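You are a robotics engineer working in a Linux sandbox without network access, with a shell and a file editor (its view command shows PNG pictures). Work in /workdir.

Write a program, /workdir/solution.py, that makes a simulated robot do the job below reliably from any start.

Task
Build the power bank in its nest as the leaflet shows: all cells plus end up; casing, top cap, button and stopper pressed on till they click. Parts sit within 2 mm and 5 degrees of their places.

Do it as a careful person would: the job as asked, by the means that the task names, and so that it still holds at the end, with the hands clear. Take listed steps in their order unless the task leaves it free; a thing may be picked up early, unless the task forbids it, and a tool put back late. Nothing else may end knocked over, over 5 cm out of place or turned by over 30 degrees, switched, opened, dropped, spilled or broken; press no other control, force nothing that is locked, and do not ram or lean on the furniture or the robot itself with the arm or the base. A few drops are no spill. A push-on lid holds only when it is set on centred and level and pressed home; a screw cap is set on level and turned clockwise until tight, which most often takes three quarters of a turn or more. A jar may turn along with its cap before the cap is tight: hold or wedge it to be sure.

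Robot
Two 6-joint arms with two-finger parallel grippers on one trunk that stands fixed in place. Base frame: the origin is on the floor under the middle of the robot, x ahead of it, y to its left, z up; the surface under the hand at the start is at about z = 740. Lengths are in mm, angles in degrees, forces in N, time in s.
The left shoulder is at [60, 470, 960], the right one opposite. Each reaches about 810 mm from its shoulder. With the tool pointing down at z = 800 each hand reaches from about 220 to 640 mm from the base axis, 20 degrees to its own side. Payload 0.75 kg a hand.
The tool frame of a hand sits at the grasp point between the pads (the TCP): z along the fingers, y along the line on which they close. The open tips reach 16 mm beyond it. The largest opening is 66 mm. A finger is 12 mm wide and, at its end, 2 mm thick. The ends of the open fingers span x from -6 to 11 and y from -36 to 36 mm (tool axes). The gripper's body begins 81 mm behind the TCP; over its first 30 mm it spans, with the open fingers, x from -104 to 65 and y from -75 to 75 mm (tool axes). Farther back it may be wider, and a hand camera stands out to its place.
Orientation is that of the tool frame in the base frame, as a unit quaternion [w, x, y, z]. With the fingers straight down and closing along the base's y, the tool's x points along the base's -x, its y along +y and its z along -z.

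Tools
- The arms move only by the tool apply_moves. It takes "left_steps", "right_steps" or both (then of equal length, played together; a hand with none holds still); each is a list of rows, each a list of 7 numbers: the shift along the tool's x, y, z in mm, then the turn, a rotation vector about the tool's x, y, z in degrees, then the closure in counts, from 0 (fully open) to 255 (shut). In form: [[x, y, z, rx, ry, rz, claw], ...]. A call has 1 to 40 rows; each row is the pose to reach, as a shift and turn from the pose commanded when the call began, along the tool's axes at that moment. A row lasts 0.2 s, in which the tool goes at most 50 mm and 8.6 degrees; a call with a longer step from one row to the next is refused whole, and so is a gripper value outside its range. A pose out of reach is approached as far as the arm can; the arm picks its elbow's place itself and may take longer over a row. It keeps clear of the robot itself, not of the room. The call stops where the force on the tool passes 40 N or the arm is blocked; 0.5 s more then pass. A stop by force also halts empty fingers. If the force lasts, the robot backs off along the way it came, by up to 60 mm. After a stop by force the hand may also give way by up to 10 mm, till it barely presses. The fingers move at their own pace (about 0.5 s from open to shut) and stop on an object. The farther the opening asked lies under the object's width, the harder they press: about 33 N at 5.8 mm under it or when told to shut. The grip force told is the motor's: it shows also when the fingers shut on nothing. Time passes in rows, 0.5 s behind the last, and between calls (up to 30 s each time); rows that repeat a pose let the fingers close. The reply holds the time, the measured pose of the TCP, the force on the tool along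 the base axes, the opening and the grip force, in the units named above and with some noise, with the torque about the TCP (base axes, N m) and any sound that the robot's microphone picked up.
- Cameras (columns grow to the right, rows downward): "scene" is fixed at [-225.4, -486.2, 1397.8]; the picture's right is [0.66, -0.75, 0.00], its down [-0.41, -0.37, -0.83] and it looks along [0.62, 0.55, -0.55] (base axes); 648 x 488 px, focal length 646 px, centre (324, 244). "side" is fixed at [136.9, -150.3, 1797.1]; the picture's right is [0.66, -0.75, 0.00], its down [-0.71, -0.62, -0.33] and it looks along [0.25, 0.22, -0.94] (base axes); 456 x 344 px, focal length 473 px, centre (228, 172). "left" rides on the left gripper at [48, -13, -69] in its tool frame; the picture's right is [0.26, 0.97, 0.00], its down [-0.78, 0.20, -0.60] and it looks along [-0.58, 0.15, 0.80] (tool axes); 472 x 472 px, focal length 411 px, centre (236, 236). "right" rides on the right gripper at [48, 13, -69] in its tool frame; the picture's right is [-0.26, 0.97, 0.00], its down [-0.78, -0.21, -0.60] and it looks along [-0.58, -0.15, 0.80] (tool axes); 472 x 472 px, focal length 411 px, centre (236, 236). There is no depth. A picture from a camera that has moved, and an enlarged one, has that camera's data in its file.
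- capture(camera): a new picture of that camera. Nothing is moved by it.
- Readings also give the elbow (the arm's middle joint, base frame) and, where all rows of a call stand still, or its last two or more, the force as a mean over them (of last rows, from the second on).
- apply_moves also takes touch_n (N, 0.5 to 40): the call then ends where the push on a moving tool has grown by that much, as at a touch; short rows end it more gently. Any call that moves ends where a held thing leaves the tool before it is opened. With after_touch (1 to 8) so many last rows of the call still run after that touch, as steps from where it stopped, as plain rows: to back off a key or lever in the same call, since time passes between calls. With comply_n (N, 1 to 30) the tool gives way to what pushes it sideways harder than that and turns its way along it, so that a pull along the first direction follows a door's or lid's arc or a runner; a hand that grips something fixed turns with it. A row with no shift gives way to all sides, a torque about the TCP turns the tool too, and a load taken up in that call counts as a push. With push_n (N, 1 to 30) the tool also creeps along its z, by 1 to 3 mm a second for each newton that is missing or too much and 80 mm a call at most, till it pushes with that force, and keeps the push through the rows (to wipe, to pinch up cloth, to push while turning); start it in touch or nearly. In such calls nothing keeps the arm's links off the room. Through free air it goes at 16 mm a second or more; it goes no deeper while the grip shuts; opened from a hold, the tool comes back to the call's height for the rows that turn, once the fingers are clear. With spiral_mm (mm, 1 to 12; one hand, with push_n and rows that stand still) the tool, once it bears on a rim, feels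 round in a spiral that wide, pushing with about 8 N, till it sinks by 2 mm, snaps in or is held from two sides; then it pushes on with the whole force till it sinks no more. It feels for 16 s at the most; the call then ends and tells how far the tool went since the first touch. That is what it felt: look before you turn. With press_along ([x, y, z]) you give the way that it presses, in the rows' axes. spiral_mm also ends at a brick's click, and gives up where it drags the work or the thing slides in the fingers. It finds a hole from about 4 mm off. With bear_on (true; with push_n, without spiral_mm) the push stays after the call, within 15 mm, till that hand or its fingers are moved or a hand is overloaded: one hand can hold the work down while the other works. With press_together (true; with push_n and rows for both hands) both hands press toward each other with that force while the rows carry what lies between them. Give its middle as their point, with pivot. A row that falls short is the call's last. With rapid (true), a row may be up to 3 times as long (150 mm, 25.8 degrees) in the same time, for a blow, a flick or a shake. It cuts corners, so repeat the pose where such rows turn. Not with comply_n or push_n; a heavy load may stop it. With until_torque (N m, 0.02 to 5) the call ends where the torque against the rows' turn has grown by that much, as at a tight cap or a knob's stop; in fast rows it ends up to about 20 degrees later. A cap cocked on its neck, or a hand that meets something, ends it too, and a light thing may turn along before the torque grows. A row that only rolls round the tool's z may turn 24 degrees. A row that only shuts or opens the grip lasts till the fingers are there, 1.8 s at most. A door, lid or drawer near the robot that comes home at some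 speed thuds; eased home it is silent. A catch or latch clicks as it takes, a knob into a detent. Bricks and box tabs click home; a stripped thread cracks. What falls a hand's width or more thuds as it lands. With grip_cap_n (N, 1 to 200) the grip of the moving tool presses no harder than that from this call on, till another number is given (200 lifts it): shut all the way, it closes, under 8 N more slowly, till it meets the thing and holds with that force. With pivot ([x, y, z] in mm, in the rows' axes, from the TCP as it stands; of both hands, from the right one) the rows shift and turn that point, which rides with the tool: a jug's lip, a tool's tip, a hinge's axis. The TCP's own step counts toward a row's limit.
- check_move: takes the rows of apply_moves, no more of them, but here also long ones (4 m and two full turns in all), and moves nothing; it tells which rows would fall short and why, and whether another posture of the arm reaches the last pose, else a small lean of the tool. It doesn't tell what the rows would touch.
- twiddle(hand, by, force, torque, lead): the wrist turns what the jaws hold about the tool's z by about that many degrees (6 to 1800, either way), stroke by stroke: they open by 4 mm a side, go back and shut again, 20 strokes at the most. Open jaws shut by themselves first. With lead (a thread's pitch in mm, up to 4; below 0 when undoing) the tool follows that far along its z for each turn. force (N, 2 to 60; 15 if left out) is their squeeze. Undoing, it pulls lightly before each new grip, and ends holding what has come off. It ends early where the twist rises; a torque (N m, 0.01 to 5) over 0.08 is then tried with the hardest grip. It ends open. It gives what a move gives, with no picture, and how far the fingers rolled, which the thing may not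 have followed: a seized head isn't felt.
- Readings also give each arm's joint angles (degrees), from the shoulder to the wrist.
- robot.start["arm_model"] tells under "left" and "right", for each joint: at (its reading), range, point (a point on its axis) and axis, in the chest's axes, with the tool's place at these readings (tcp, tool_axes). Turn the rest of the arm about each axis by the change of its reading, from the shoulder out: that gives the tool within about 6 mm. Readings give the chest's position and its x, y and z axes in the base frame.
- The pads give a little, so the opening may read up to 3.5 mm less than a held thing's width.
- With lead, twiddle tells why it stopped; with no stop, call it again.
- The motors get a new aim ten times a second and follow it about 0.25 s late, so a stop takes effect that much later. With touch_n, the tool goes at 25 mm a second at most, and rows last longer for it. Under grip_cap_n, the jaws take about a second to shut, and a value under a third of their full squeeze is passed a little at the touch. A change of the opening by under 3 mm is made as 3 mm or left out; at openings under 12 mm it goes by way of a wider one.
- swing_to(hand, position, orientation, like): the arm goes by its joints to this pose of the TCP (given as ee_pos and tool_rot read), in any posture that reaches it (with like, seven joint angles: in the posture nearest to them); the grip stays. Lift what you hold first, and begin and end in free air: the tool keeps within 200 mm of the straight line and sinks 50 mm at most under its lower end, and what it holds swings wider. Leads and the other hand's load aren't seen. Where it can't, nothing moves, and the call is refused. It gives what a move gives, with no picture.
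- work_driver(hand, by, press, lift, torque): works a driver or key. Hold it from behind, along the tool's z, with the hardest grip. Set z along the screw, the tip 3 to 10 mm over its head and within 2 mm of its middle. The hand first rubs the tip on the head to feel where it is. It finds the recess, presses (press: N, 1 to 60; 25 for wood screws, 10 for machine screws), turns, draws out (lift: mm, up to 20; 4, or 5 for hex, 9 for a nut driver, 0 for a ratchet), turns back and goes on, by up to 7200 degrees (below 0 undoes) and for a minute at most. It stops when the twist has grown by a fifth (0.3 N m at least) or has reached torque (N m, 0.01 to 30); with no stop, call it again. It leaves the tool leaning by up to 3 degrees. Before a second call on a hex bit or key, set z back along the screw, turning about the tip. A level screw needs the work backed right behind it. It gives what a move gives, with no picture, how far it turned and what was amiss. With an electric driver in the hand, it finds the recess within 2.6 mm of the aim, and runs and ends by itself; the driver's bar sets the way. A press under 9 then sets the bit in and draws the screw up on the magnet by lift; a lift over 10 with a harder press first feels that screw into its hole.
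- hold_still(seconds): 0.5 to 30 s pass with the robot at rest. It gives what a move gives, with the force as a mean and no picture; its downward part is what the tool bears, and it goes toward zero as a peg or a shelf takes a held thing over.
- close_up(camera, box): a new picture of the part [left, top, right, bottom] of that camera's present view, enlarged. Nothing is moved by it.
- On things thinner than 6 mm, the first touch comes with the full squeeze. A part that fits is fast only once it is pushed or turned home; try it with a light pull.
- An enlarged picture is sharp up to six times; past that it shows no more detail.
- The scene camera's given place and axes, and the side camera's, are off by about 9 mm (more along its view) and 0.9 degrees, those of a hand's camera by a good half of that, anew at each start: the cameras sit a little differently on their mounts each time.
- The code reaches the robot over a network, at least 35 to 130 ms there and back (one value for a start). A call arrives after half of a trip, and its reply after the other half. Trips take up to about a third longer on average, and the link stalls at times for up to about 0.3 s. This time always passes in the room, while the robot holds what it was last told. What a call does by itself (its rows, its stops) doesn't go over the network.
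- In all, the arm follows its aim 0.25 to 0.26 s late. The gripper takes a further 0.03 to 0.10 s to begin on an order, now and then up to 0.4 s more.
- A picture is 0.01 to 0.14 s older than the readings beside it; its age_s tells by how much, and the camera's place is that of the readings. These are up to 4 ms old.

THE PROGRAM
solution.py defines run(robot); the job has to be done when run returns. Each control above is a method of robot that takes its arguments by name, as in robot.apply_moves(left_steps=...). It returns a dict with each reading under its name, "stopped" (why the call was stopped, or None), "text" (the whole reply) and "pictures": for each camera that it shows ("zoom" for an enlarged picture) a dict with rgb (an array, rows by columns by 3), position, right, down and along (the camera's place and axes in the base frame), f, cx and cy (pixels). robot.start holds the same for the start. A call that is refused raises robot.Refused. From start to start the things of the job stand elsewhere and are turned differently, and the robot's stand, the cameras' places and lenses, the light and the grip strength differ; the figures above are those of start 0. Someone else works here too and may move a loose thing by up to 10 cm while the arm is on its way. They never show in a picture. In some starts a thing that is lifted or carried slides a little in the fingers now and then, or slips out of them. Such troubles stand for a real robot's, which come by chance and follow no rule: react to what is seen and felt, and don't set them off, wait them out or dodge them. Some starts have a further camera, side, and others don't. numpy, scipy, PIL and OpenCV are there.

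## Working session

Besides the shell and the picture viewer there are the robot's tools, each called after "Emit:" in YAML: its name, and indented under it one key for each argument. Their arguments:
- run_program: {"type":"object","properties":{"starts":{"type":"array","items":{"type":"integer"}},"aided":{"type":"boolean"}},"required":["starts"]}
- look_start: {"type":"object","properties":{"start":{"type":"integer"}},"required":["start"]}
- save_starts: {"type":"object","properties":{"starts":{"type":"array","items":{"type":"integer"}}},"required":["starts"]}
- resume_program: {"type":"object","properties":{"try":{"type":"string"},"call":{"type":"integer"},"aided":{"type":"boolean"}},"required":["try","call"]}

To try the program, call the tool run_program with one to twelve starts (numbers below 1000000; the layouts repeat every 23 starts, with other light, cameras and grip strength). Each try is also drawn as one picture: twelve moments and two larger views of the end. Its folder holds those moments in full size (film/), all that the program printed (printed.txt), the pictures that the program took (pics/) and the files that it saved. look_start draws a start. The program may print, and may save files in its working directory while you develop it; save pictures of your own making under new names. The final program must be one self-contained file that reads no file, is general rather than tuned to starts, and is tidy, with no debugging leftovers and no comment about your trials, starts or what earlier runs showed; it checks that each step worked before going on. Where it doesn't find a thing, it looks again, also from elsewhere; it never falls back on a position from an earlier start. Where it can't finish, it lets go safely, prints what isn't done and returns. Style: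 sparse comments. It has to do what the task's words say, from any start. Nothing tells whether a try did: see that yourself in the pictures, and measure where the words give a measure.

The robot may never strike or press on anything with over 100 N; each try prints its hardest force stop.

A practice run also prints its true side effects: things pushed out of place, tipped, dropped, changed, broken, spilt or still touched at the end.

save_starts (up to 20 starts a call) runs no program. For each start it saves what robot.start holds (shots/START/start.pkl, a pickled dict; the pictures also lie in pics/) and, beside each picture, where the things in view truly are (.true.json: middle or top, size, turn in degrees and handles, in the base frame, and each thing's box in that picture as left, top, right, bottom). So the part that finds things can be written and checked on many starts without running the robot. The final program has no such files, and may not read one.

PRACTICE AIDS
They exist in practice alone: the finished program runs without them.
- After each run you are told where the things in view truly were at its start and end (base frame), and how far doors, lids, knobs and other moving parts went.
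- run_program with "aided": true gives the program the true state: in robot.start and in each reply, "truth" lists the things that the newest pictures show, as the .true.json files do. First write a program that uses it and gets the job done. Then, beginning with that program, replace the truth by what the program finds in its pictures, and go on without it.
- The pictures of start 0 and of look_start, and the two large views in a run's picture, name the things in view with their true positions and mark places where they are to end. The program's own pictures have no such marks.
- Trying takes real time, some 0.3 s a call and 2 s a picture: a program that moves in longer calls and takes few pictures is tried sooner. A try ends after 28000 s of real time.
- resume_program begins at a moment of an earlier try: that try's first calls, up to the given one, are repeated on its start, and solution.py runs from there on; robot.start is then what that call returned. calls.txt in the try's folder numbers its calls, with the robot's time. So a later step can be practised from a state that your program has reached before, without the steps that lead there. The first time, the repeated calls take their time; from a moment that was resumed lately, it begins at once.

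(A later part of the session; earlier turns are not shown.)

```bash
cd /workdir; cat src/a_head.py src/f_arm.py src/j_rig.py
```

```text
"""Builds the power bank in its nest with two arms, guided by the hand cameras.

Lengths are in mm, angles in degrees unless named otherwise; poses are 4x4 matrices.
"""
import collections
import contextlib
import functools
import itertools

import cv2
import numpy as np
from scipy.spatial.transform import Rotation

cv2.setNumThreads(1)

TABLE = 740.0
EX, EY, EZ = np.eye(3)
DOWN = np.diag([-1.0, 1.0, -1.0])


class Trouble(Exception):
    """A step that did not work out."""


class Lost(Trouble):
    """A thing is not where it was thought to be."""


# ---------------------------------------------------------------- geometry

def norm(v):
    return np.linalg.norm(v, axis=-1)


def unit(v):
    v = np.asarray(v, float)
    return v / np.maximum(norm(v), 1e-12)[..., None]


def rot(v):
    return Rotation.from_rotvec(np.array(v, float), degrees=True).as_matrix()


def rotvec(R):
    return Rotation.from_matrix(R).as_rotvec(degrees=True)


def about(axis, degrees):
    a = np.radians(degrees)
    i, j = (axis + 1) % 3, (axis + 2) % 3
    R = np.zeros(np.shape(a) + (3, 3))
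    R[..., axis, axis] = 1
    R[..., i, i] = R[..., j, j] = np.cos(a)
    R[..., j, i], R[..., i, j] = np.sin(a), -np.sin(a)
    return R


def angle(a, b):
    return np.degrees(np.arccos(np.clip(np.sum(unit(a) * unit(b), -1), -1, 1)))


def turn_onto(a, b):
    """The smallest rotation that takes direction a to direction b."""
    axis = np.cross(a, b)
    if norm(axis) < 1e-9:
        axis = np.cross(a, EX if abs(unit(a)[0]) < 0.9 else EY)
    return rot(unit(axis) * angle(a, b))


def pose(p=(0, 0, 0), R=np.eye(3)):
    p, R = np.asarray(p, float), np.asarray(R, float)
    T = np.zeros(np.broadcast_shapes(p.shape[:-1], R.shape[:-2]) + (4, 4))
    T[..., :3, :3], T[..., :3, 3], T[..., 3, 3] = R, p, 1
    return T


def inv(T):
    Rt = np.swapaxes(T[..., :3, :3], -1, -2)
    return pose(-(Rt @ T[..., :3, 3:])[..., 0], Rt)


def apply(T, X):
    return np.asarray(X, float) @ np.swapaxes(T[..., :3, :3], -1, -2) + (T[:3, 3] if T.ndim == 2 else T[..., None, :3, 3])


def shifted(T, d):
    return pose(T[..., :3, 3] + np.asarray(d, float), T[..., :3, :3])


def nudged(T, d):
    """T shifted by d[:3] and turned about its own origin by d[3:], both in base axes."""
    return pose(T[:3, 3] + d[:3], rot(d[3:]) @ T[:3, :3])


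def gap(A, B):
    """The nudge that takes B to A."""
    return np.r_[A[:3, 3] - B[:3, 3], rotvec(A[:3, :3] @ B[:3, :3].T)]


def spread(shift, turn, axes=np.eye(3)):
    """Covariance of a nudge from its standard deviations along the given axes."""
    C = np.zeros((6, 6))
    C[:3, :3] = axes @ np.diag(np.square(shift) * np.ones(3)) @ axes.T
    C[3:, 3:] = axes @ np.diag(np.square(turn) * np.ones(3)) @ axes.T
    return C



def twists(points, axes, X):
    """Columns: the nudge of a body at X per degree of turn about each axis."""
    return np.swapaxes(np.concatenate([np.cross(axes, X[..., None, :] - points) * np.pi / 180, axes], -1), -1, -2)


ERROR_SIZES = np.repeat((2.0, 5.0, 0.5, 6.0, 0.7), (6, 3, 3, 3, 3))
CLAW_WIDTHS, CLAW_COUNTS = (0, 12.1, 18.9, 27.1, 35, 49.9, 66), (255, 210, 180, 150, 120, 60, 0)
# A joint rests off its aim by its sag, and by its slack in the direction it went; both grow with the hand's lever (m).
SAG, SAG_BY_LEVER = np.array([(0, 0.1, -0.25, 0, -0.11, 0), (0, -3.2, 0, -3.6, -3.2, 0)])
SLACK, SLACK_BY_LEVER = np.array([(0.16, 0.55, 0.38, 0.17, 0.2, 0.21), (0, 1.3, 0, 0, 0, 0)])
STIFFNESS = np.radians([172, 255, 227, 58, 110, 12]) * 1000  # N mm a degree
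SHOULDER = np.eye(6)[1]


class Arm:
    """One arm: its readings, its aim, and the errors that lie between the readings and the truth."""

    def __init__(self, name, start):
        self.name, self.side = name, 1 if name == 'left' else -1
        self.shoulder = np.array([60.0, 470.0 * self.side, 960.0])
        self.error = np.zeros(18)  # joint offsets, nudge of the shoulder, nudge of the camera on its mount
        self.doubt, self.balance = np.diag(ERROR_SIZES ** 2), np.ones(3)
        self.trim = np.eye(4)  # a further correction that holds for one piece of work
        self.shunned = []  # tool poses at which something went wrong
        self.read(start)
        self.aim, self.aim_known, self.opening = self.q.copy(), False, self.width
        self.sag, self.slack = SAG.copy(), SLACK.copy()
        self.load = self.grasp = None  # the thing held, and its pose in the tool frame
        self.camera = View(start['pictures'][name])
        self.mount = inv(chain(self.shoulder, self.q)[0]) @ self.camera.T

    def read(self, reply):
        if self.name + '_tool_rot' not in reply:
            return
        w, x, y, z = reply[self.name + '_tool_rot']
        told = pose(reply[self.name + '_ee_pos'], Rotation.from_quat([x, y, z, w]).as_matrix())
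        q = np.array(reply[self.name + '_joint angles'])[[0, 1, 3, 4, 5, 6]] * np.where([1, 0, 0, 1, 0, 1], -self.side, 1)
        T, points, axes = chain(self.shoulder, q)
        J = twists(points, axes, T[:3, 3])
        weighted = J.T / np.repeat((0.08, 0.05), 3) ** 2
        self.q = q + np.linalg.solve(weighted @ J + np.eye(6) / 0.04 ** 2, weighted @ gap(told, T))
        self.width, self.angles = reply[self.name + '_grip_width'], list(reply[self.name + '_joint angles'])
        self.squeeze = reply[self.name + '_gripper_force']

    def stand(self):
        return self.trim @ pose(self.shoulder + self.error[6:9], rot(self.error[9:12]))

    def tool(self, q=None):
        return self.stand() @ chain(np.zeros(3), (self.q if q is None else q) + self.error[:6])[0]

    def lens(self):
        return self.mount @ pose(self.error[12:15], rot(self.error[15:]))

    def joints(self, T):
        return solve_joints(np.zeros(3), inv(self.stand()) @ T) - self.error[:6]

    def sway(self, q, X):
        """How the camera's errors nudge a body at X that is fixed to it: (..., 6, 18)."""
        T, points, axes = chain(np.zeros(3), q + self.error[:6])
        B = self.stand()
        camera = B @ T @ self.lens()
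        eye, shift = np.swapaxes(camera[..., :3, :3], -1, -2), np.broadcast_to(np.eye(6, 3), X.shape[:-1] + (6, 3))
        return np.concatenate([twists(apply(B, points), axes @ B[:3, :3].T, X), shift,
                               twists(B[:3, 3], np.broadcast_to(np.eye(3), eye.shape), X),
                               shift @ camera[..., :3, :3], twists(camera[..., None, :3, 3], eye, X)], -1)

    def fingers(self):
        return [(mesh, self.tool() @ pose((0, side * self.width / 2, 0))) for side, mesh in FINGERS.items()]

    def motion(self, q, points):
        """How points that the tool carries move per degree of each joint: (points, 3, 6)."""
        _, pivots, hinges = chain(np.zeros(3), q + self.error[:6])
        X = apply(self.tool(q), points)
        return twists(apply(self.stand(), pivots), np.broadcast_to(hinges, (len(X), 6, 3)), X)[:, :3]

    def lead(self, q, way):
        """The aim that takes each joint to q going that way (-1 or 1), or lets it rest there (0)."""
        T, points, axes = chain(np.zeros(3), q)
        lever = -np.degrees(twists(points, axes, (points[..., 3, :] + T[..., :3, 3]) / 2)[..., 2, :]) / 1000
        return q + self.sag + SAG_BY_LEVER * lever + way * (self.slack + SLACK_BY_LEVER * lever)

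    def pushing(self, T, point, force):
        """The aim that lies just so far past the tool pose T that a point on the tool pushes with that force."""
        q = self.joints(T)
        return self.lead(q, 0.5 * SHOULDER * force.any()) + np.degrees(force @ self.motion(q, point[None])[0]) / STIFFNESS

    def learn(self, way):
        miss = 0.06 * np.clip(self.aim - self.lead(self.q, way), -0.5, 0.5)
        self.sag = SAG + np.clip(self.sag - SAG + miss * np.abs(way), -0.25, 0.25)
        self.slack = SLACK + np.clip(self.slack - SLACK + miss * way, -0.12, 0.12)

    def rows(self, aims):
        D = inv(chain(self.shoulder, self.aim)[0]) @ chain(self.shoulder, aims)[0]
        return np.c_[D[:, :3, 3], rotvec(D[:, :3, :3]), np.full(len(D), np.interp(self.opening, CLAW_WIDTHS, CLAW_COUNTS))]


def subdivided(q0, stops, pace):
    """Joint angles row by row through the stops, at most pace mm (and a sixth as many degrees) a row."""
    path = []
    for q in stops:
        T = chain(np.zeros(3), np.linspace(q0, q, 9))[0]
        D = inv(T[:-1]) @ T[1:]
        size = max(8 * norm(D[:, :3, 3]).max(), 48 * norm(rotvec(D[:, :3, :3])).max(), 5 * np.abs(q - q0).max())
        path += list(np.linspace(q0, q, int(size / pace) + 2)[1:])
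        q0 = q


def within_limits(q0, aims):
    """The aims, with more put in where a step is too long for one row."""
    rows = []
    for q in aims:
        D = inv(chain(np.zeros(3), q0)[0]) @ chain(np.zeros(3), q)[0]
        count = int(max(norm(D[:3, 3]) / 48, norm(rotvec(D[:3, :3])) / 8.3)) + 1
        rows += list(np.linspace(q0, q, count + 1)[1:])
        q0 = q
    return np.array(rows)


# ---------------------------------------------------------------- moving the arms

def between(A, B, pace):
    """Poses along the straight line from A to B, at most pace mm apart."""
    d = gap(B, A)
    share = np.linspace(0, 1, int(max(norm(d[:3]), 6 * norm(d[3:])) / pace) + 2)[1:, None]
    return pose(A[:3, 3] + share * d[:3], rot(share * d[3:]) @ A[:3, :3])


def reachable(arm, T):
    """T, drawn toward the shoulder as far as the arm needs."""
    wrist = T[..., :3, 3] - HAND * T[..., :3, 2] - arm.stand()[:3, 3]
    level = wrist * (1, 1, 0)
    most = np.sqrt((REACH + 4) ** 2 - wrist[..., 2] ** 2)
    return shifted(T, -unit(level) * np.maximum(norm(level) - most, 0)[..., None])


def hand_points(arm):
    """Points on the hand and on its load, in the tool frame."""
    points = [opened(FINGER_ENDS[::3], max(arm.width, arm.opening)), opened(FINGER_ROOTS, arm.width), HAND_BODY]
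    if arm.load:
        points.append(apply(arm.grasp, box_points(*zip(arm.load.mesh.lo, arm.load.mesh.hi), 15)))
    return np.concatenate(points)


def ways_along(q0, path):
    """The way each joint goes in each row of a path; one that hardly moves rests, one that pauses keeps its way."""
    steps = np.diff(np.r_[[q0], path], axis=0)
    ways = np.sign(steps) * (np.abs(steps) > 0.004) * (np.abs(steps).sum(0) > 0.07)
    for k in range(1, len(ways)):
        ways[k] = np.where(ways[k], ways[k], ways[k - 1])
    return ways


# How far a move typically misses: as a whole, and joint by joint.
TOOL_JITTER, JOINT_JITTER = spread(0.52, 0.13), np.diag([0.03, 0.1, 0.08, 0.04, 0.05, 0.04]) ** 2
JOINT_SETS = np.array(list(itertools.product((0, 1), repeat=6))[1:])


class Rig:
    def __init__(self, robot):
        self.robot = robot
        self.arms = [Arm(name, robot.start) for name in ('left', 'right')]
        self.clicks, self.time = 0, 0.0

    def take(self, reply):
        self.clicks += 'snap' in reply['text'] or 'click' in reply['text']
        self.time = reply.get('time', self.time)
        for arm in self.arms:
            arm.read(reply)
        return reply

    def anchor(self, arm):
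        """Rows count from the commanded pose, which drifts and is unknown after a stop; a swing in free air sets it."""
        aim = arm.lead(arm.q, 0)
        T = chain(arm.shoulder, aim)[0]
        try:
            self.take(self.robot.swing_to(hand=arm.name, position=T[:3, 3].tolist(), like=arm.angles,
                                          orientation=np.roll(Rotation.from_matrix(T[:3, :3]).as_quat(), 1).tolist()))
            arm.aim, arm.aim_known = aim, True
        except self.robot.Refused:
            pass

    def send(self, aims, **options):
        """Plays joint aims, given row by row for one or both arms."""
        if not all(np.isfinite(rows).all() for rows in aims.values()):
            raise Trouble('out of reach')
        aims = {arm: within_limits(arm.aim, rows) for arm, rows in aims.items()}
        count = max(map(len, aims.values()))
        for first in range(0, count, 40):
            part = {arm: rows[np.minimum(np.arange(first, min(first + 40, count)), len(rows) - 1)] for arm, rows in aims.items()}
            steps = {arm.name + '_steps': arm.rows(rows).tolist() for arm, rows in part.items()}
            reply = self.take(self.robot.apply_moves(**steps, **options))
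            stopped = reply['stopped'] or 'out of reach' in reply['text'] and 'out of reach'
            for arm, rows in part.items():
                arm.aim = arm.q if stopped else rows[-1]
                arm.aim_known &= not stopped
            if stopped:
                raise Trouble('the arm was stopped: %s' % stopped)

    def follow(self, paths, wait=0, free=True):
        """Takes the arms along joint paths, after taking up their slack; in free air this also teaches how large that is."""
        if not all(np.isfinite(path).all() for path in paths.values()):
            raise Trouble('out of reach')
        aims, sure = {}, {}
        for arm, path in paths.items():
            ways = ways_along(arm.q, path)
            sure[arm] = ways[-1] * (np.abs(path[-1] - np.r_[[arm.q], path][max(len(path) - 2, 0)]) > 0.4)
            aims[arm] = np.r_[[arm.lead(arm.q, 0.8 * ways[0])], arm.lead(path, ways)[[*range(len(path)), *[-1] * wait]]]
        self.send(aims)
        for arm in paths:
            if free and arm.aim_known:
                arm.learn(sure[arm])

    def line(self, arm, T, pace=12, wait=0, free=True):
        self.follow({arm: arm.joints(reachable(arm, between(arm.tool(), T, pace)))}, wait, free)

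    def grip(self, arm, opening, push_on=False, **options):
        arm.opening = np.clip(opening, 0, 66)
        self.send({arm: (arm.aim if push_on else arm.lead(arm.q, 0))[None]}, **options)

    def shot(self, arm, X=None):
        """A picture by the arm's camera, enlarged to show the points X if they are given."""
        if X is None:
            return Shot(self.take(self.robot.capture(camera=arm.name))['pictures'][arm.name], arm)
        u = arm.camera.pixels(apply(inv(arm.tool() @ arm.lens()), X))
        side = int(np.clip(np.ptp(u, axis=0).max() + 20, 90, arm.camera.size.min()))
        corner = np.clip((u.min(0) + u.max(0) - side) / 2, 0, arm.camera.size - side).astype(int)
        reply = self.take(self.robot.close_up(camera=arm.name, box=[*corner.tolist(), *(corner + side).tolist()]))
        return Shot(reply['pictures']['zoom'], arm)

    def steer(self, arm, goal, points, tolerance, tries, axes=np.eye(3)):
        """Corrects the tool till the points it carries are that near, along the axes, to where they would be at the goal.

        Tells how far off they stay, in tolerances.
        """
        tolerance, extra = np.broadcast_to(tolerance, points.shape), np.zeros((2, 6))
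        for attempt in range(tries + 1):
            off = ((apply(goal, points) - apply(arm.tool(), points)) @ axes / tolerance).ravel()
            if attempt == tries or np.abs(off).max() < 1 + attempt / tries / 2:
                return np.abs(off).max()
            J = (axes.T @ arm.motion(arm.q, points) / tolerance[..., None]).reshape(-1, 6)
            T, pivots, hinges = chain(np.zeros(3), arm.q)
            inverse = np.linalg.pinv(twists(pivots, hinges, T[:3, 3]))
            # Every joint that moves adds its jitter, so only those are used that are worth it.
            some = J * JOINT_SETS[:, None]
            steps = np.linalg.solve(np.swapaxes(some, 1, 2) @ some + np.eye(6), (off @ some)[..., None])[..., 0]
            jitter = np.sum(some @ (inverse @ TOOL_JITTER @ inverse.T + JOINT_JITTER) * some, (1, 2))
            step, before = steps[np.argmin(np.sum((off - steps @ J.T) ** 2, 1) + jitter)], arm.q
            way = np.sign(step)
            ways = np.array([way < 0, way > 0])
            self.send({arm: (arm.lead(before + step, way) + (extra * ways).sum(0))[None]})
            # A joint that stuck or missed is aimed that much farther or nearer when it next goes the same way.
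            stuck = (arm.q - before) * way < 0.3 * np.abs(step)
            extra += ways * np.where(stuck, 0.08 * way, 0.4 * np.clip(before + step - arm.q, -0.5, 0.5))

    def dip(self, arm, point, depth):
        """Lowers a point that the tool carries by the shoulder alone, which the other joints' jitter does not disturb."""
        turn = -depth / arm.motion(arm.q, point[None])[0, 2, 1]
        self.follow({arm: arm.q + np.linspace(0, turn, int(abs(depth) / 2.5) + 2)[1:, None] * SHOULDER}, free=False)

    def land(self, arm, point):
        """Lowers a point that is nearly there till it rests lightly on what is under it."""
        for _ in range(3):
            before = apply(arm.tool(), point)[2]
            self.dip(arm, point, 2.4)
            if before - apply(arm.tool(), point)[2] < 1.2:
                return

    def bear(self, arm, T, point, force):
        """Makes a point on the tool push straight down with that force."""
        self.send({arm: np.linspace(arm.aim, arm.pushing(T, point, -force * EZ), 4)[[1, 2, 3, 3]]})

    def rub(self, arm, T, point, force, sideways):
        """Bears down on a point and pushes it sideways, once all round."""
        forces = np.roll(circle(2 * sideways, -force, n=8), int(2 * sideways), 0)
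        self.send({arm: arm.pushing(T, point, np.r_[forces, forces[:1], [-force * EZ]])})

    def course(self, arm, goal, room):
        """Joint angles row by row to the goal: up, across and down, as low as the room allows."""
        ends = [arm.tool(), arm.tool(goal)]
        points, ways = hand_points(arm), []
        for T, q in zip(ends, (arm.q, goal)):
            inward = unit((arm.shoulder - T[:3, 3]) * (1, 1, 0))
            ways.append([(0, q[None])])
            for rise, back in itertools.product((20, 40, 70, 110, 160, 220), (0, 50, 130)):
                up = shifted(T, min(rise, 40) * EZ)
                steps = np.r_[between(T, up, 20), between(up, shifted(T, rise * EZ + back * inward), 35)[int(rise <= 40 and not back):]]
                steps = arm.joints(reachable(arm, steps))
                if np.all((steps > LOWER_LIMIT) & (steps < UPPER_LIMIT)):
                    ways[-1].append((rise + back, np.r_[[q], steps]))
        best = -np.inf, None
        for (_, out), (_, home) in sorted(itertools.product(*ways), key=lambda pair: pair[0][0] + pair[1][0]):
            path = np.r_[out, subdivided(out[-1], [home[-1]], 42), home[::-1][1:]]
            T = arm.tool(np.linspace(path[:-1], path[1:], 4, axis=1)[:, :3].reshape(-1, 6))
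            T = np.r_[T, ends[1:]]
            gone = np.r_[0, np.cumsum(norm(np.diff(T[:, :3, 3], axis=0)))]
            clear = room.over(room.wide, T, points)
            spare = (clear - np.minimum(32, np.minimum(clear[0] + 0.7 * gone, clear[-1] + 0.7 * (gone[-1] - gone)))).min()
            if spare > best[0]:
                best = spare, path[1:]
            if spare > -2:
                break
        if best[0] < -22:
            raise Trouble('no way for the arm')
        return best[1]
```

```bash
cd /workdir; cat src/k_job.py; cat src/c_parts.py
```

```text
# ---------------------------------------------------------------- keeping track of the table

SURVEY = np.array([(250, 430, 0), (430, 430, 0), (440, 270, 0), (420, 100, -15), (250, 50, 0), (250, 240, 0)])
SURVEY_SHIFTS = [(0, 0, 0), (25, 40, 18), (-15, -20, -18), (10, 70, -10)]
LEAST_SCORE, GOOD_SCORE = 0.26, 0.5
STAND = 846.0  # the height of the robot's own stand, along the near edge of the maps


def orbit(arm, target, distances, slants, headings=(-180, 180), count=4000):
    """Random tool poses in which the camera looks at the target, from within those ranges."""
    rng = np.random.default_rng(count)
    distance, slant, heading, roll, u, v = (rng.uniform(*span, count) for span in (
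        distances, slants, headings, (-180, 180), (-8, 8), (-20, 3)))
    R = about(2, heading) @ about(1, 180 - slant)
    return pose(target - distance[:, None] * R[..., 2], R @ about(2, roll) @ about(0, v) @ about(1, u)) @ inv(arm.lens())


def box_of(mesh, T):
    return apply(T, list(itertools.product(*zip(mesh.lo, mesh.hi))))


def bearing(v):
    return np.degrees(np.arctan2(v[..., 1], v[..., 0]))


def unspun(kind, T, like):
    """T, for a round part turned about its axis to be most like the other pose."""
    return pose(T[:3, 3], turn_onto(like[:3, 2], T[:3, 2]) @ like[:3, :3]) if kind in KINDS and KINDS[kind].is_round else T


def same_place(a, b):
    return a.kind == b.kind and norm(a.middle() - b.middle()) < 8 and (
        a.kind in SMALL or norm(np.ptp(box_of(*a.body()), axis=0) - np.ptp(box_of(*b.body()), axis=0)) < 16)


class Table:
    """What is known of the things on the table, and the looking that keeps it so."""

    def __init__(self, robot):
        self.rig = Rig(robot)
        self.arms = self.rig.arms
        self.furniture, self.loose, self.built, self.missed = [], [], [], []
        self.fixed = np.full(EXTENT, TABLE, np.float32)
        self.nest, self.sweeps = None, 0

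    def heights(self, without=()):
        return np.maximum(self.fixed, height_map([thing.body() for thing in self.loose + self.built if thing not in without]))

    def room(self, without=()):
        return Room(self.heights(without))

    def around(self, X, without=()):
        """Bodies near the point X that may hide others."""
        things = [thing for thing in self.loose + self.built + self.furniture if thing.kind in (*KINDS, 'nest', 'cell mat')]
        bodies = [thing.body() for thing in things if thing not in without and norm(thing.middle() - X) < 75 + max(thing.mesh.hi)]
        return bodies + [(arm.load.mesh, arm.tool() @ arm.grasp) for arm in self.arms if arm.load and arm.load not in without]

    def hiding(self, things, shots):
        hands = [body for arm in self.arms if any(shot.arm is not arm for shot in shots) for body in arm.fingers()]
        return self.around(things[0].middle(), things) + hands

    def other(self, arm):
        return self.arms[arm is self.arms[0]]

    def high(self, arm, x, y, yaw):
        return arm.joints(reachable(arm, pose((x, y * arm.side, 990), about(2, yaw * arm.side) @ DOWN)))

    def park(self, arm, room):
        arm.opening = arm.opening if arm.load else 66
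        home = self.high(arm, *SURVEY[0])
        if np.abs(arm.q - home).max() > 6:
            self.rig.follow({arm: self.rig.course(arm, home, room)})

    def travel(self, arm, q, room=None):
        """Takes the arm to the joint angles q, and first parks the other if that is in the way."""
        room, other = room or self.room(), self.other(arm)
        path = self.rig.course(arm, q, room)
        if between_arms(arm, path, other).min() < 90:
            self.park(other, room)
        self.rig.follow({arm: path}, wait=1)

    def sweep(self):
        """Pictures of the whole table from above; the arms take turns over its middle."""
        stops, shots = SURVEY + SURVEY_SHIFTS[self.sweeps % len(SURVEY_SHIFTS)], []
        self.sweeps += 1
        for k in range(len(stops)):
            goals = {arm: self.high(arm, *stops[(k + lag) % len(stops)]) for arm, lag in zip(self.arms, (0, len(stops) // 2))}
            for arm in self.arms * (k == 0):
                arm.opening = 66
                self.travel(arm, goals[arm])
            if k:
                self.rig.follow({arm: subdivided(arm.q, [q], 42) for arm, q in goals.items()}, wait=1)
            shots += [self.rig.shot(arm) for arm in self.arms]
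        return shots

    def viewpoints(self, arm, T, X, room, share=0.99):
        """Joint angles for those tool poses T that leave the hand room and give its camera a free view of the points X."""
        q = arm.joints(T)
        good = (strain(q) < 2) & (T[:, 0, 3] > 200) & (T[:, 2, 2] < -0.4)
        T, q = T[good], q[good]
        camera = T @ arm.lens()
        u = arm.camera.pixels(apply(inv(camera), X))
        at = np.clip(u.astype(int), 0, arm.camera.size - 1)
        shown = arm.camera.inside(u, 12) & (self.windows[arm][at[..., 1], at[..., 0]] > 0)
        line = X + np.linspace(0.12, 1, 16)[:, None, None, None] * (camera[:, None, :3, 3] - X)
        shown &= np.all(line[..., 2] > room.tight[cell_of(line)], 0)
        good = shown.mean(1) >= share
        if good.any():
            good[good] = room.over(room.wide, T[good], np.r_[opened(np.r_[FINGER_ENDS, FINGER_ROOTS], 66), HAND_BODY]) > 20
        return q[good]

    def calibrate(self, shots):
        """Finds the nest and learns each arm's errors from looking at it from several sides."""
        fits = [(shot, fit) for shot in shots if (fit := sight_nest(shot))]
        if not fits:
            raise Trouble('the nest is not in sight')
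        nest = Thing('nest', levelled(max(fits, key=lambda f: f[1].score)[1].T, TABLE + 10))
        sightings = [Sighting(shot, nest, fit) for shot, fit in fits if norm(gap(fit.T, nest.T)[:2]) < 70]
        anchor = {nest: (nest.T, spread((100, 100, 0.2), (0.05, 0.05, 20)))}
        calibrate(self.arms, sightings, anchor)
        for shot in shots:
            shot.place()
        backdrop = [(thing.mesh, shifted(thing.T, -20 * EX)) for thing in find_furniture(Evidence(shots, nest))]
        self.fixed = height_map(backdrop, TABLE + 95)
        room = Room(self.fixed, height_map(backdrop))
        for arm in self.arms:
            q = self.viewpoints(arm, orbit(arm, nest.T[:3, 3], (200, 330), (0, 50), count=9000), box_of(*nest.body()), room, 0.7)
            seen = 0
            for _ in range(9):
                if seen == 5 or not len(q):
                    break
                J = arm.sway(q, np.tile(nest.T[:3, 3], (len(q), 1))) / np.sqrt(np.diag(MODEL_ERROR))[:, None]
                gain = np.linalg.slogdet(J @ arm.doubt @ np.swapaxes(J, 1, 2) + np.eye(6))[1]
                best = q[np.argmax(gain - np.abs(q - arm.q).max(1) / 150)]
                q = q[np.abs(q - best).max(1) > 20]
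                self.travel(arm, best, room)
                shots.append(self.rig.shot(arm))
                fit = sight_nest(shots[-1], nest)
                if fit:
                    sightings.append(Sighting(shots[-1], nest, fit))
                    calibrate(self.arms, sightings, anchor)
                    seen += sightings[-1].misfit < 40
            if seen < 3:
                raise Trouble('the nest could not be seen well enough')
        for shot in shots:
            shot.place()
        return nest

    def survey(self):
        """Looks the table over; the first time this also calibrates the arms and finds the furniture."""
        shots = self.sweep()
        first = not self.nest
        if first:
            self.windows = {shot.arm: 1 - shot.cover(shot.fingers(), margin=4) for shot in shots[:2]}
            nest = self.calibrate(shots)
            evidence = Evidence(shots, nest)
            evidence.furniture = self.furniture = [nest] + find_furniture(evidence)
            self.nest, self.area = nest, work_area(evidence)
            self.fixed = height_map([thing.body() for thing in self.furniture])
            self.fixed[0] = STAND
        self.take_stock(shots)
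        for thing in self.loose:
            if first and thing.kind in PLATES and abs(thing.T[2, 3] - TABLE - 13) < 3:
                thing.T = levelled(thing.T, TABLE + 13)
                self.fixed = np.maximum(self.fixed, height_map([(SHAPES['riser'], thing.T)]))

    def take_stock(self, shots):
        """Finds all parts that are not built in yet."""
        wanted = collections.Counter({name: kind.count for name, kind in KINDS.items()})
        wanted -= collections.Counter(thing.kind for thing in self.built)
        evidence = Evidence(shots, self.nest, self.furniture, self.built)
        ground, plates = np.minimum(self.fixed, TABLE + 6), [name for name in wanted if name in PLATES]
        found = find_parts(evidence, wanted, self.area, ground) + find_parts(evidence, plates, self.area, ground, 7)
        if self.built:
            stack = height_map([thing.body() for thing in self.built])
            found += find_parts(evidence, wanted, cv2.dilate(stack, disc(8)) > TABLE, np.full(EXTENT, stack.max()))
        for thing in self.loose:
            fit = self.refit(thing, best_shots(shots, *thing.body(), 4), spread(1.5, 1))
            found.append((0.14 if fit.points < 30 else 0.9 * fit.score * (fit.score > 0.35), thing))
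        found = [(worth * 0.6 ** self.misses(thing), thing) for worth, thing in found]
        self.loose = [next((old for old in self.loose if same_place(old, thing)), thing)
                      for thing in choose_parts(found, wanted, self.built)]

    def misses(self, thing):
        """How often this thing was looked for here in vain."""
        return sum(same_place(thing, missed) for missed in self.missed)

    def lose(self, thing):
        self.loose.remove(thing)
        self.missed.append(thing)
        raise Lost('the %s is not where it was' % thing.kind)

    def refit(self, thing, shots, cov, T=None):
        T = thing.T if T is None else T
        fit = fit_part(shots, thing.mesh, T, cov, self.hiding([thing], shots))
        fit.T = unspun(thing.kind, fit.T, T)
        return fit

    def locate(self, thing, shots, cov, T=None):
        """A refit that also copes with the thing being much farther off than expected."""
        near, far = (self.refit(thing, shots, cov * k, T) for k in (1, 12))
        if max(near.score, far.score) < GOOD_SCORE and thing.mesh.hi[0] > 45 and thing in self.loose:
            slid = [self.refit(thing, shots, cov * 6, near.T @ pose((x, 0, 0))) for x in (-45, -30, -15, 15, 30, 45)]
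            far = max([far] + [fit for fit in slid if fit.score > GOOD_SCORE], key=lambda fit: fit.score)
        return self.refit(thing, shots, cov, far.T) if far.score > near.score + 0.07 else near

    def close_look(self, X, slants, heading=None, unlike=(), distances=(145, 230)):
        """An enlarged shot of the points X, looking along that heading or unlike those shots; None if there is no view."""
        heights, target, options = self.heights(), X.mean(0), []
        room = Room(heights, np.where(norm(GRID_POINTS - target[:2]) < norm(X - target).max() + 3, TABLE, heights))
        headings = (-180, 180) if heading is None else (heading - 40, heading + 40)
        for arm in self.arms:
            q = self.viewpoints(arm, orbit(arm, target, distances, slants, headings), X, room, 0.85)
            sight = target - (arm.tool(q) @ arm.lens())[:, :3, 3]
            cost = norm(sight) / 100 + strain(q) / 2 + np.abs(q - arm.q).max(1) / 80
            for shot in unlike:
                cost += np.maximum(60 - angle(sight, target - shot.T[:3, 3]), 0) / 10
            options += [(cost.min(), arm, q[cost.argmin()])] if len(q) else []
        if options:
            _, arm, q = min(options, key=lambda option: option[0])
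            arm.opening = 66
            self.travel(arm, q)
            return self.rig.shot(arm, target + 1.35 * (X - target))

    def examine(self, thing):
        """Finds out from near which way up and round a part lies, where the survey cannot tell."""
        if thing.kind in SMALL:
            self.examine_small(thing)
        elif thing.kind == 'casing':
            self.examine_casing(thing)
        elif thing.kind == 'cell' and abs(thing.T[2, 2]) < 0.95:
            self.examine_cell(thing)
        elif thing.kind == 'cell':
            thing.T, thing.polarity = max((thing.T, thing.turned(OVER)), key=lambda T: T[2, 2]), 1.2
        thing.examined = True

    def examine_small(self, thing):
        X, shots = thing.middle() + 9 * np.array(list(itertools.product((-1, 1), (-1, 1), (-0.4, 1)))), []
        for _ in range(2):
            shots.append(self.close_look(X, (38, 60), unlike=shots) or self.close_look(X, (0, 38), unlike=shots))
            if not shots[-1]:
                raise Trouble('the %s cannot be looked at' % thing.kind)
        kind, others = KINDS[thing.kind], self.hiding([thing], shots)
        alike = [shot.cover([self.nest.body()], kind.colour, 6) | shot.cover(
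            [t.body() for t in self.loose + self.built if t is not thing and KINDS[t.kind].colour == kind.colour], margin=12)
            for shot in shots]

        def worth(T):
            return np.mean([outline_match(shot, thing, T, others, mask) for shot, mask in zip(shots, alike)])

        guesses = []
        for rest, _ in kind.rests:
            yaws = range(0, 360 if abs(rest[2, 2]) < 0.9 else 1 if kind.is_round else 180, 20)
            poses = [pose(thing.middle(), about(2, yaw) @ rest) @ inv(centred(thing.mesh)) for yaw in yaws]
            guesses += sorted(poses, key=worth)[-3:]
        fits = [fit_part(shots, thing.mesh, T, spread(1.5, 7), others, count=200, rounds=6) for T in guesses]
        score, T = max(((fit.score * worth(fit.T) ** 2, fit.T) for fit in fits), key=lambda pair: pair[0])
        if score < 0.12 / (1 + self.misses(thing)):
            self.lose(thing)
        for up in (EZ, -EZ):
            if angle(T[:3, 2], up) < 12:
                T = pose(apply(T, (0, 0, 6)), turn_onto(T[:3, 2], up) @ T[:3, :3]) @ pose((0, 0, -6))
        thing.T = T

    def examine_casing(self, thing):
        poses = [thing.turned(twin) for twin in KINDS['casing'].twins]
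        thing.T = max(poses, key=lambda T: T[0, 1] - 2 * T[2, 1] + T[2, 2])
        X = apply(thing.T, [(x, -14.2, z) for x in (-40, 40) for z in (15, 67)])
        shot = self.close_look(X, (0, 35)) if thing.T[2, 1] < -0.5 else self.close_look(X, (35, 62), bearing(thing.T[:3, 1]))
        if shot:
            thing.T = self.refit(thing, [shot], spread((3, 3, 1), (1, 1, 2))).T
            if label_ink(shot, thing.turned(about(1, 180))) > 1.2 * label_ink(shot, thing.T):
                thing.T = thing.turned(about(1, 180))

    def examine_cell(self, thing):
        for T in sorted((thing.T, thing.turned(OVER)), key=lambda T: -T[2, 2]) * 2:
            shot = self.close_look(apply(T, circle(20, 66, n=8) + 3 * EZ), (35, 62), bearing(-T[:3, 2]))
            if shot:
                thing.T = self.refit(thing, [shot], spread(2, 2)).T
                self.check_poles(thing, [shot])
            if thing.polarity > 1.2:
                return

    def check_poles(self, thing, shots):
        """Turns a cell's pose end for end if the shots, with all seen before, say so; tells whether it did."""
        if thing.kind == 'cell' and thing.polarity < 3:
            thing.polarity += plus_sign(shots, thing, self.hiding([thing], shots))
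        swapped = thing.polarity < 0
        if swapped:
            thing.T, thing.polarity = thing.turned(about(1, 180)), -thing.polarity
        return swapped

    def audit(self):
        """Looks whether the parts built in are still there, and strikes off those that are not."""
        X, shots = np.concatenate([box_of(*thing.body()) for thing in self.built]), []
        front = bearing(self.nest.T[:3, 1])
        for heading in (front - 35, front + 35):
            shots += filter(None, [self.close_look(X, (25, 55), heading, distances=(220, 340))])
        for thing in self.built[::-1]:
            fit = self.refit(thing, shots, spread((2, 2, 1), (1, 1, 1.5)))
            if fit.points > 150 and fit.score < 0.2:
                self.built = [t for t in self.built if t is not thing and t.step.base != thing.kind]
            elif thing.kind != 'cell':
                break

# ---------------------------------------------------------------- the parts
# Each part's origin is the middle of its underside, with x along its length.

CORNERS = list(itertools.product((-1, 1), repeat=2))
PITCH = 20.45


def nest_shape():
    faces = block(155.5, 63.5, -10, -4, 'base', radius=5) + block(117.4, 38.8, -4, 0, 'white')
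    for sx, sy in CORNERS:
        faces += loft([circle(7.1, z, sx * 71, sy * 25, 16) for z in (-4, -3.3)], 'silver')
        faces += block(17.1, 3, 0, 8.7, 'white', sx * 50.15, sy * 17.9) + block(3, 15.4, 0, 8.7, 'white', sx * 57.2, sy * 8.7)
    for sx, paint in ((1, 'green'), (-1, 'yellow')):
        faces += patch(outline(44.3, 8.3, -3.9, 0, sx * 30, -25.9), paint)
    return faces


def bottom_shape():
    return loft([outline(*loop) for loop in (
        (109, 27.6, 0, 3), (110, 28.6, 0.5, 3.5), (110, 28.6, 4, 3.5), (106.8, 25, 4, 1.5), (106.8, 25, 11, 1.5),
        (104.4, 22.6, 11, 0.1), (104.4, 22.6, 4, 0.1))], 'black')


def green_shape():
    faces = block(103.45, 21.66, 0, 1.6, 'pcb')
    for k in range(-2, 3):
        faces += loft([circle(12.9, z, k * PITCH) for z in (1.6, 2.4)], 'silver')
    return faces


def bored(length, width, height, bore, paint):
    faces = loft([outline(length, width, z) for z in (0, height)], paint, ends=False)
    for k in range(-2, 3):
        x = k * PITCH
        x0, x1 = -length / 2 if k == -2 else x - PITCH / 2, length / 2 if k == 2 else x + PITCH / 2
        faces += loft([square_round(x0, x1, width, height, x), circle(bore, height, x), circle(bore, 0, x),
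                       square_round(x0, x1, width, 0, x)], paint, ends=False)
    return faces


def cell_shape():
    body = loft([circle(d, z, n=32) for d, z in ((15, 0), (18, 1.5), (18, 62.9), (15, 64.4))], 'purple')
    return (body + patch(circle(14, -0.05)[::-1], 'silver') + patch(circle(14.95, 64.45), 'white')
            + loft([circle(7.9, z) for z in (64.4, 65)], 'silver'))


def orange_shape():
    faces = bored(103.2, 21.7, 8.85, 19.6, 'orange')
    faces += loft([outline(*loop) for loop in ((103.2, 21.7, 8.85), (103.2, 21.7, 10.25), (96.9, 11.6, 10.25),
                                               (96.9, 11.6, 8.85), (103.2, 21.7, 8.85))], 'orange', ends=False)
    for sx, sy in CORNERS:
        faces += block(7.5, 1.1, 10.25, 15, 'orange', sx * 47.85, sy * 10.3)
        faces += block(1.1, 7.2, 10.25, 15, 'orange', sx * 51.05, sy * 7.25)
    return faces


def board_shape():
    return (block(99.6, 18.3, 0, 1.3, 'blue') + block(13.8, 6.35, 1.3, 10.7, 'silver', -28)
            + patch(outline(12, 4.55, 10.75, 0, -28), 'hole') + block(9, 3.8, 1.3, 10.6, 'silver', -2, radius=1.85)
            + block(10, 10, 1.3, 6.2, 'ink', 13, radius=2) + block(6, 6, 1.3, 5, 'silver', 32)
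            + loft([circle(3.5, z, 32, n=12) for z in (5, 11)], 'hole'))


def casing_shape():
    loops = [outline(110, 28.4, z, 2, steps=2) for z in (0, 82)] + [outline(107.85, 26.25, z, 0.9, steps=2) for z in (82, 0)]
    return loft(loops + loops[:1], 'grey', ends=False)


def top_shape():
    faces = loft([outline(*loop) for loop in ((106.9, 24.9, 0, 1.5), (106.9, 24.9, 5.2, 1.5), (110.5, 29, 5.2, 3.5),
                                              (110.5, 29, 9.5, 3.5), (109.5, 28, 10, 3))], 'black')
    for x, length, width, radius in ((-28, 14.7, 7.4, 1), (32, 8.75, 8.75, 1), (-2, 10.8, 5.1, 2.5)):
        faces += loft([outline(length, width, 10.05, radius, x),
                       outline(length - 2.8, width - 2.8, 10.05, max(radius - 1.4, 0.05), x)], 'silver', ends=False)
    for x in (9, 13, 17, 21):
        faces += patch(circle(2, 10.05, x, n=8), 'silver')
    return faces


def button_shape():
    return loft([circle(d, z) for d, z in ((3.2, 0), (5.75, 1.3), (5.75, 4.85), (11.8, 4.85), (12.8, 5.35), (12.8, 11.5),
                                           (11.8, 12))], 'green')


def stopper_shape():
    return (loft([outline(9.2, 1.7, 0), outline(11.8, 4.3, 1.3), outline(11.8, 4.3, 5.2)], 'yellow')
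            + loft([outline(*loop) for loop in ((16.1, 9.1, 5.2, 2.5), (17.1, 10.1, 5.7, 3), (17.1, 10.1, 11.5, 3),
                                                (16.1, 9.1, 12, 2.5))], 'yellow'))


def cell_mat_shape():
    faces = block(205, 290, 0, 6, 'white', radius=6)
    for k in range(-2, 3):
        faces += loft([outline(size, size, z, 0, 40 * k, 122) for size, z in ((26, 6), (26, 20), (21, 20), (21, 6))], 'white')
    return faces + block(20, 13, 6, 11, 'white', -35, -114) + block(13, 13, 6, 11, 'white', 35, -114)


def leaflet_shape():
    return loft([outline(440, 193, 0, 0, 0, 86.5), outline(440, 10, 265, 0, 0, 130)], 'white')


# Cuts through a finger in the tool frame: z, the span in x, and its inner and outer face from the pad.
FINGER_SECTIONS = np.array([(-57, -17, 24, 6, 25), (-50, -25, 32, 5.6, 25), (-40, -24, 32, 4.8, 24.5),
                            (-33, -19.5, 24, 4.2, 23), (-27, -16.4, 18, 3.7, 21), (16, -1.5, 8.6, 0, 1.2)])


def finger_shape(side):
    return loft([outline(x1 - x0, outer - inner, z, 0, (x0 + x1) / 2, side * (outer + inner) / 2)
                 for z, x0, x1, inner, outer in FINGER_SECTIONS], 'finger')


SHAPES = {name: Mesh(faces) for name, faces in {
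    'nest': nest_shape(), 'bottom cap': bottom_shape(), 'green plate': green_shape(),
    'black holder': bored(103.4, 21.7, 12, 20, 'black'), 'cell': cell_shape(), 'orange holder': orange_shape(),
    'red plate': block(99.6, 18.3, 0, 1.6, 'red') + patch(outline(90, 5.3, 1.7), 'silver'), 'board': board_shape(),
    'casing': casing_shape(), 'top cap': top_shape(), 'stopper': stopper_shape(), 'button': button_shape(),
    'cell mat': cell_mat_shape(), 'narrow mat': block(150, 290, 0, 6, 'white', radius=6), 'leaflet': leaflet_shape(),
    'box': block(154, 110, 0, 95, 'white', 0, 45), 'riser': block(84, 8, -7, -0.5, 'white'),
}.items()}
FINGERS = {side: Mesh(finger_shape(side)) for side in (-1, 1)}

UPRIGHT, OVER, ON_SIDE = np.eye(3), about(0, 180), about(0, 90)
HALF_TURN = about(2, 180)


class Kind:
    """A kind of part: its colour, the ways it can lie (with how likely each is), and what turns leave it the same."""

    def __init__(self, colour, rests=(), twins=(HALF_TURN,), count=1, is_round=False):
        self.colour, self.rests, self.count, self.is_round = colour, [(UPRIGHT, 1.0), *rests], count, is_round
        self.twins = [UPRIGHT, *twins]


KINDS = {
    'bottom cap': Kind('black'), 'green plate': Kind('green'), 'black holder': Kind('black'),
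    'cell': Kind('purple', [(ON_SIDE, 1.0), (about(0, 45), 0.9)], (), 5, True),
    'orange holder': Kind('orange'), 'red plate': Kind('red'), 'board': Kind('blue', twins=()),
    'casing': Kind('grey', [(ON_SIDE, 1.0)], (HALF_TURN, OVER, OVER @ HALF_TURN)), 'top cap': Kind('black', twins=()),
    'stopper': Kind('yellow', [(OVER, 1.0), (ON_SIDE, 0.95), (about(0, 62), 0.95)]),
    'button': Kind('green', [(OVER, 1.0), (ON_SIDE, 0.95), (about(0, 55), 0.95)], (), 1, True),
}
THIN, SMALL = ('green plate', 'red plate'), ('button', 'stopper')
PLATES = (*THIN, 'board')
```

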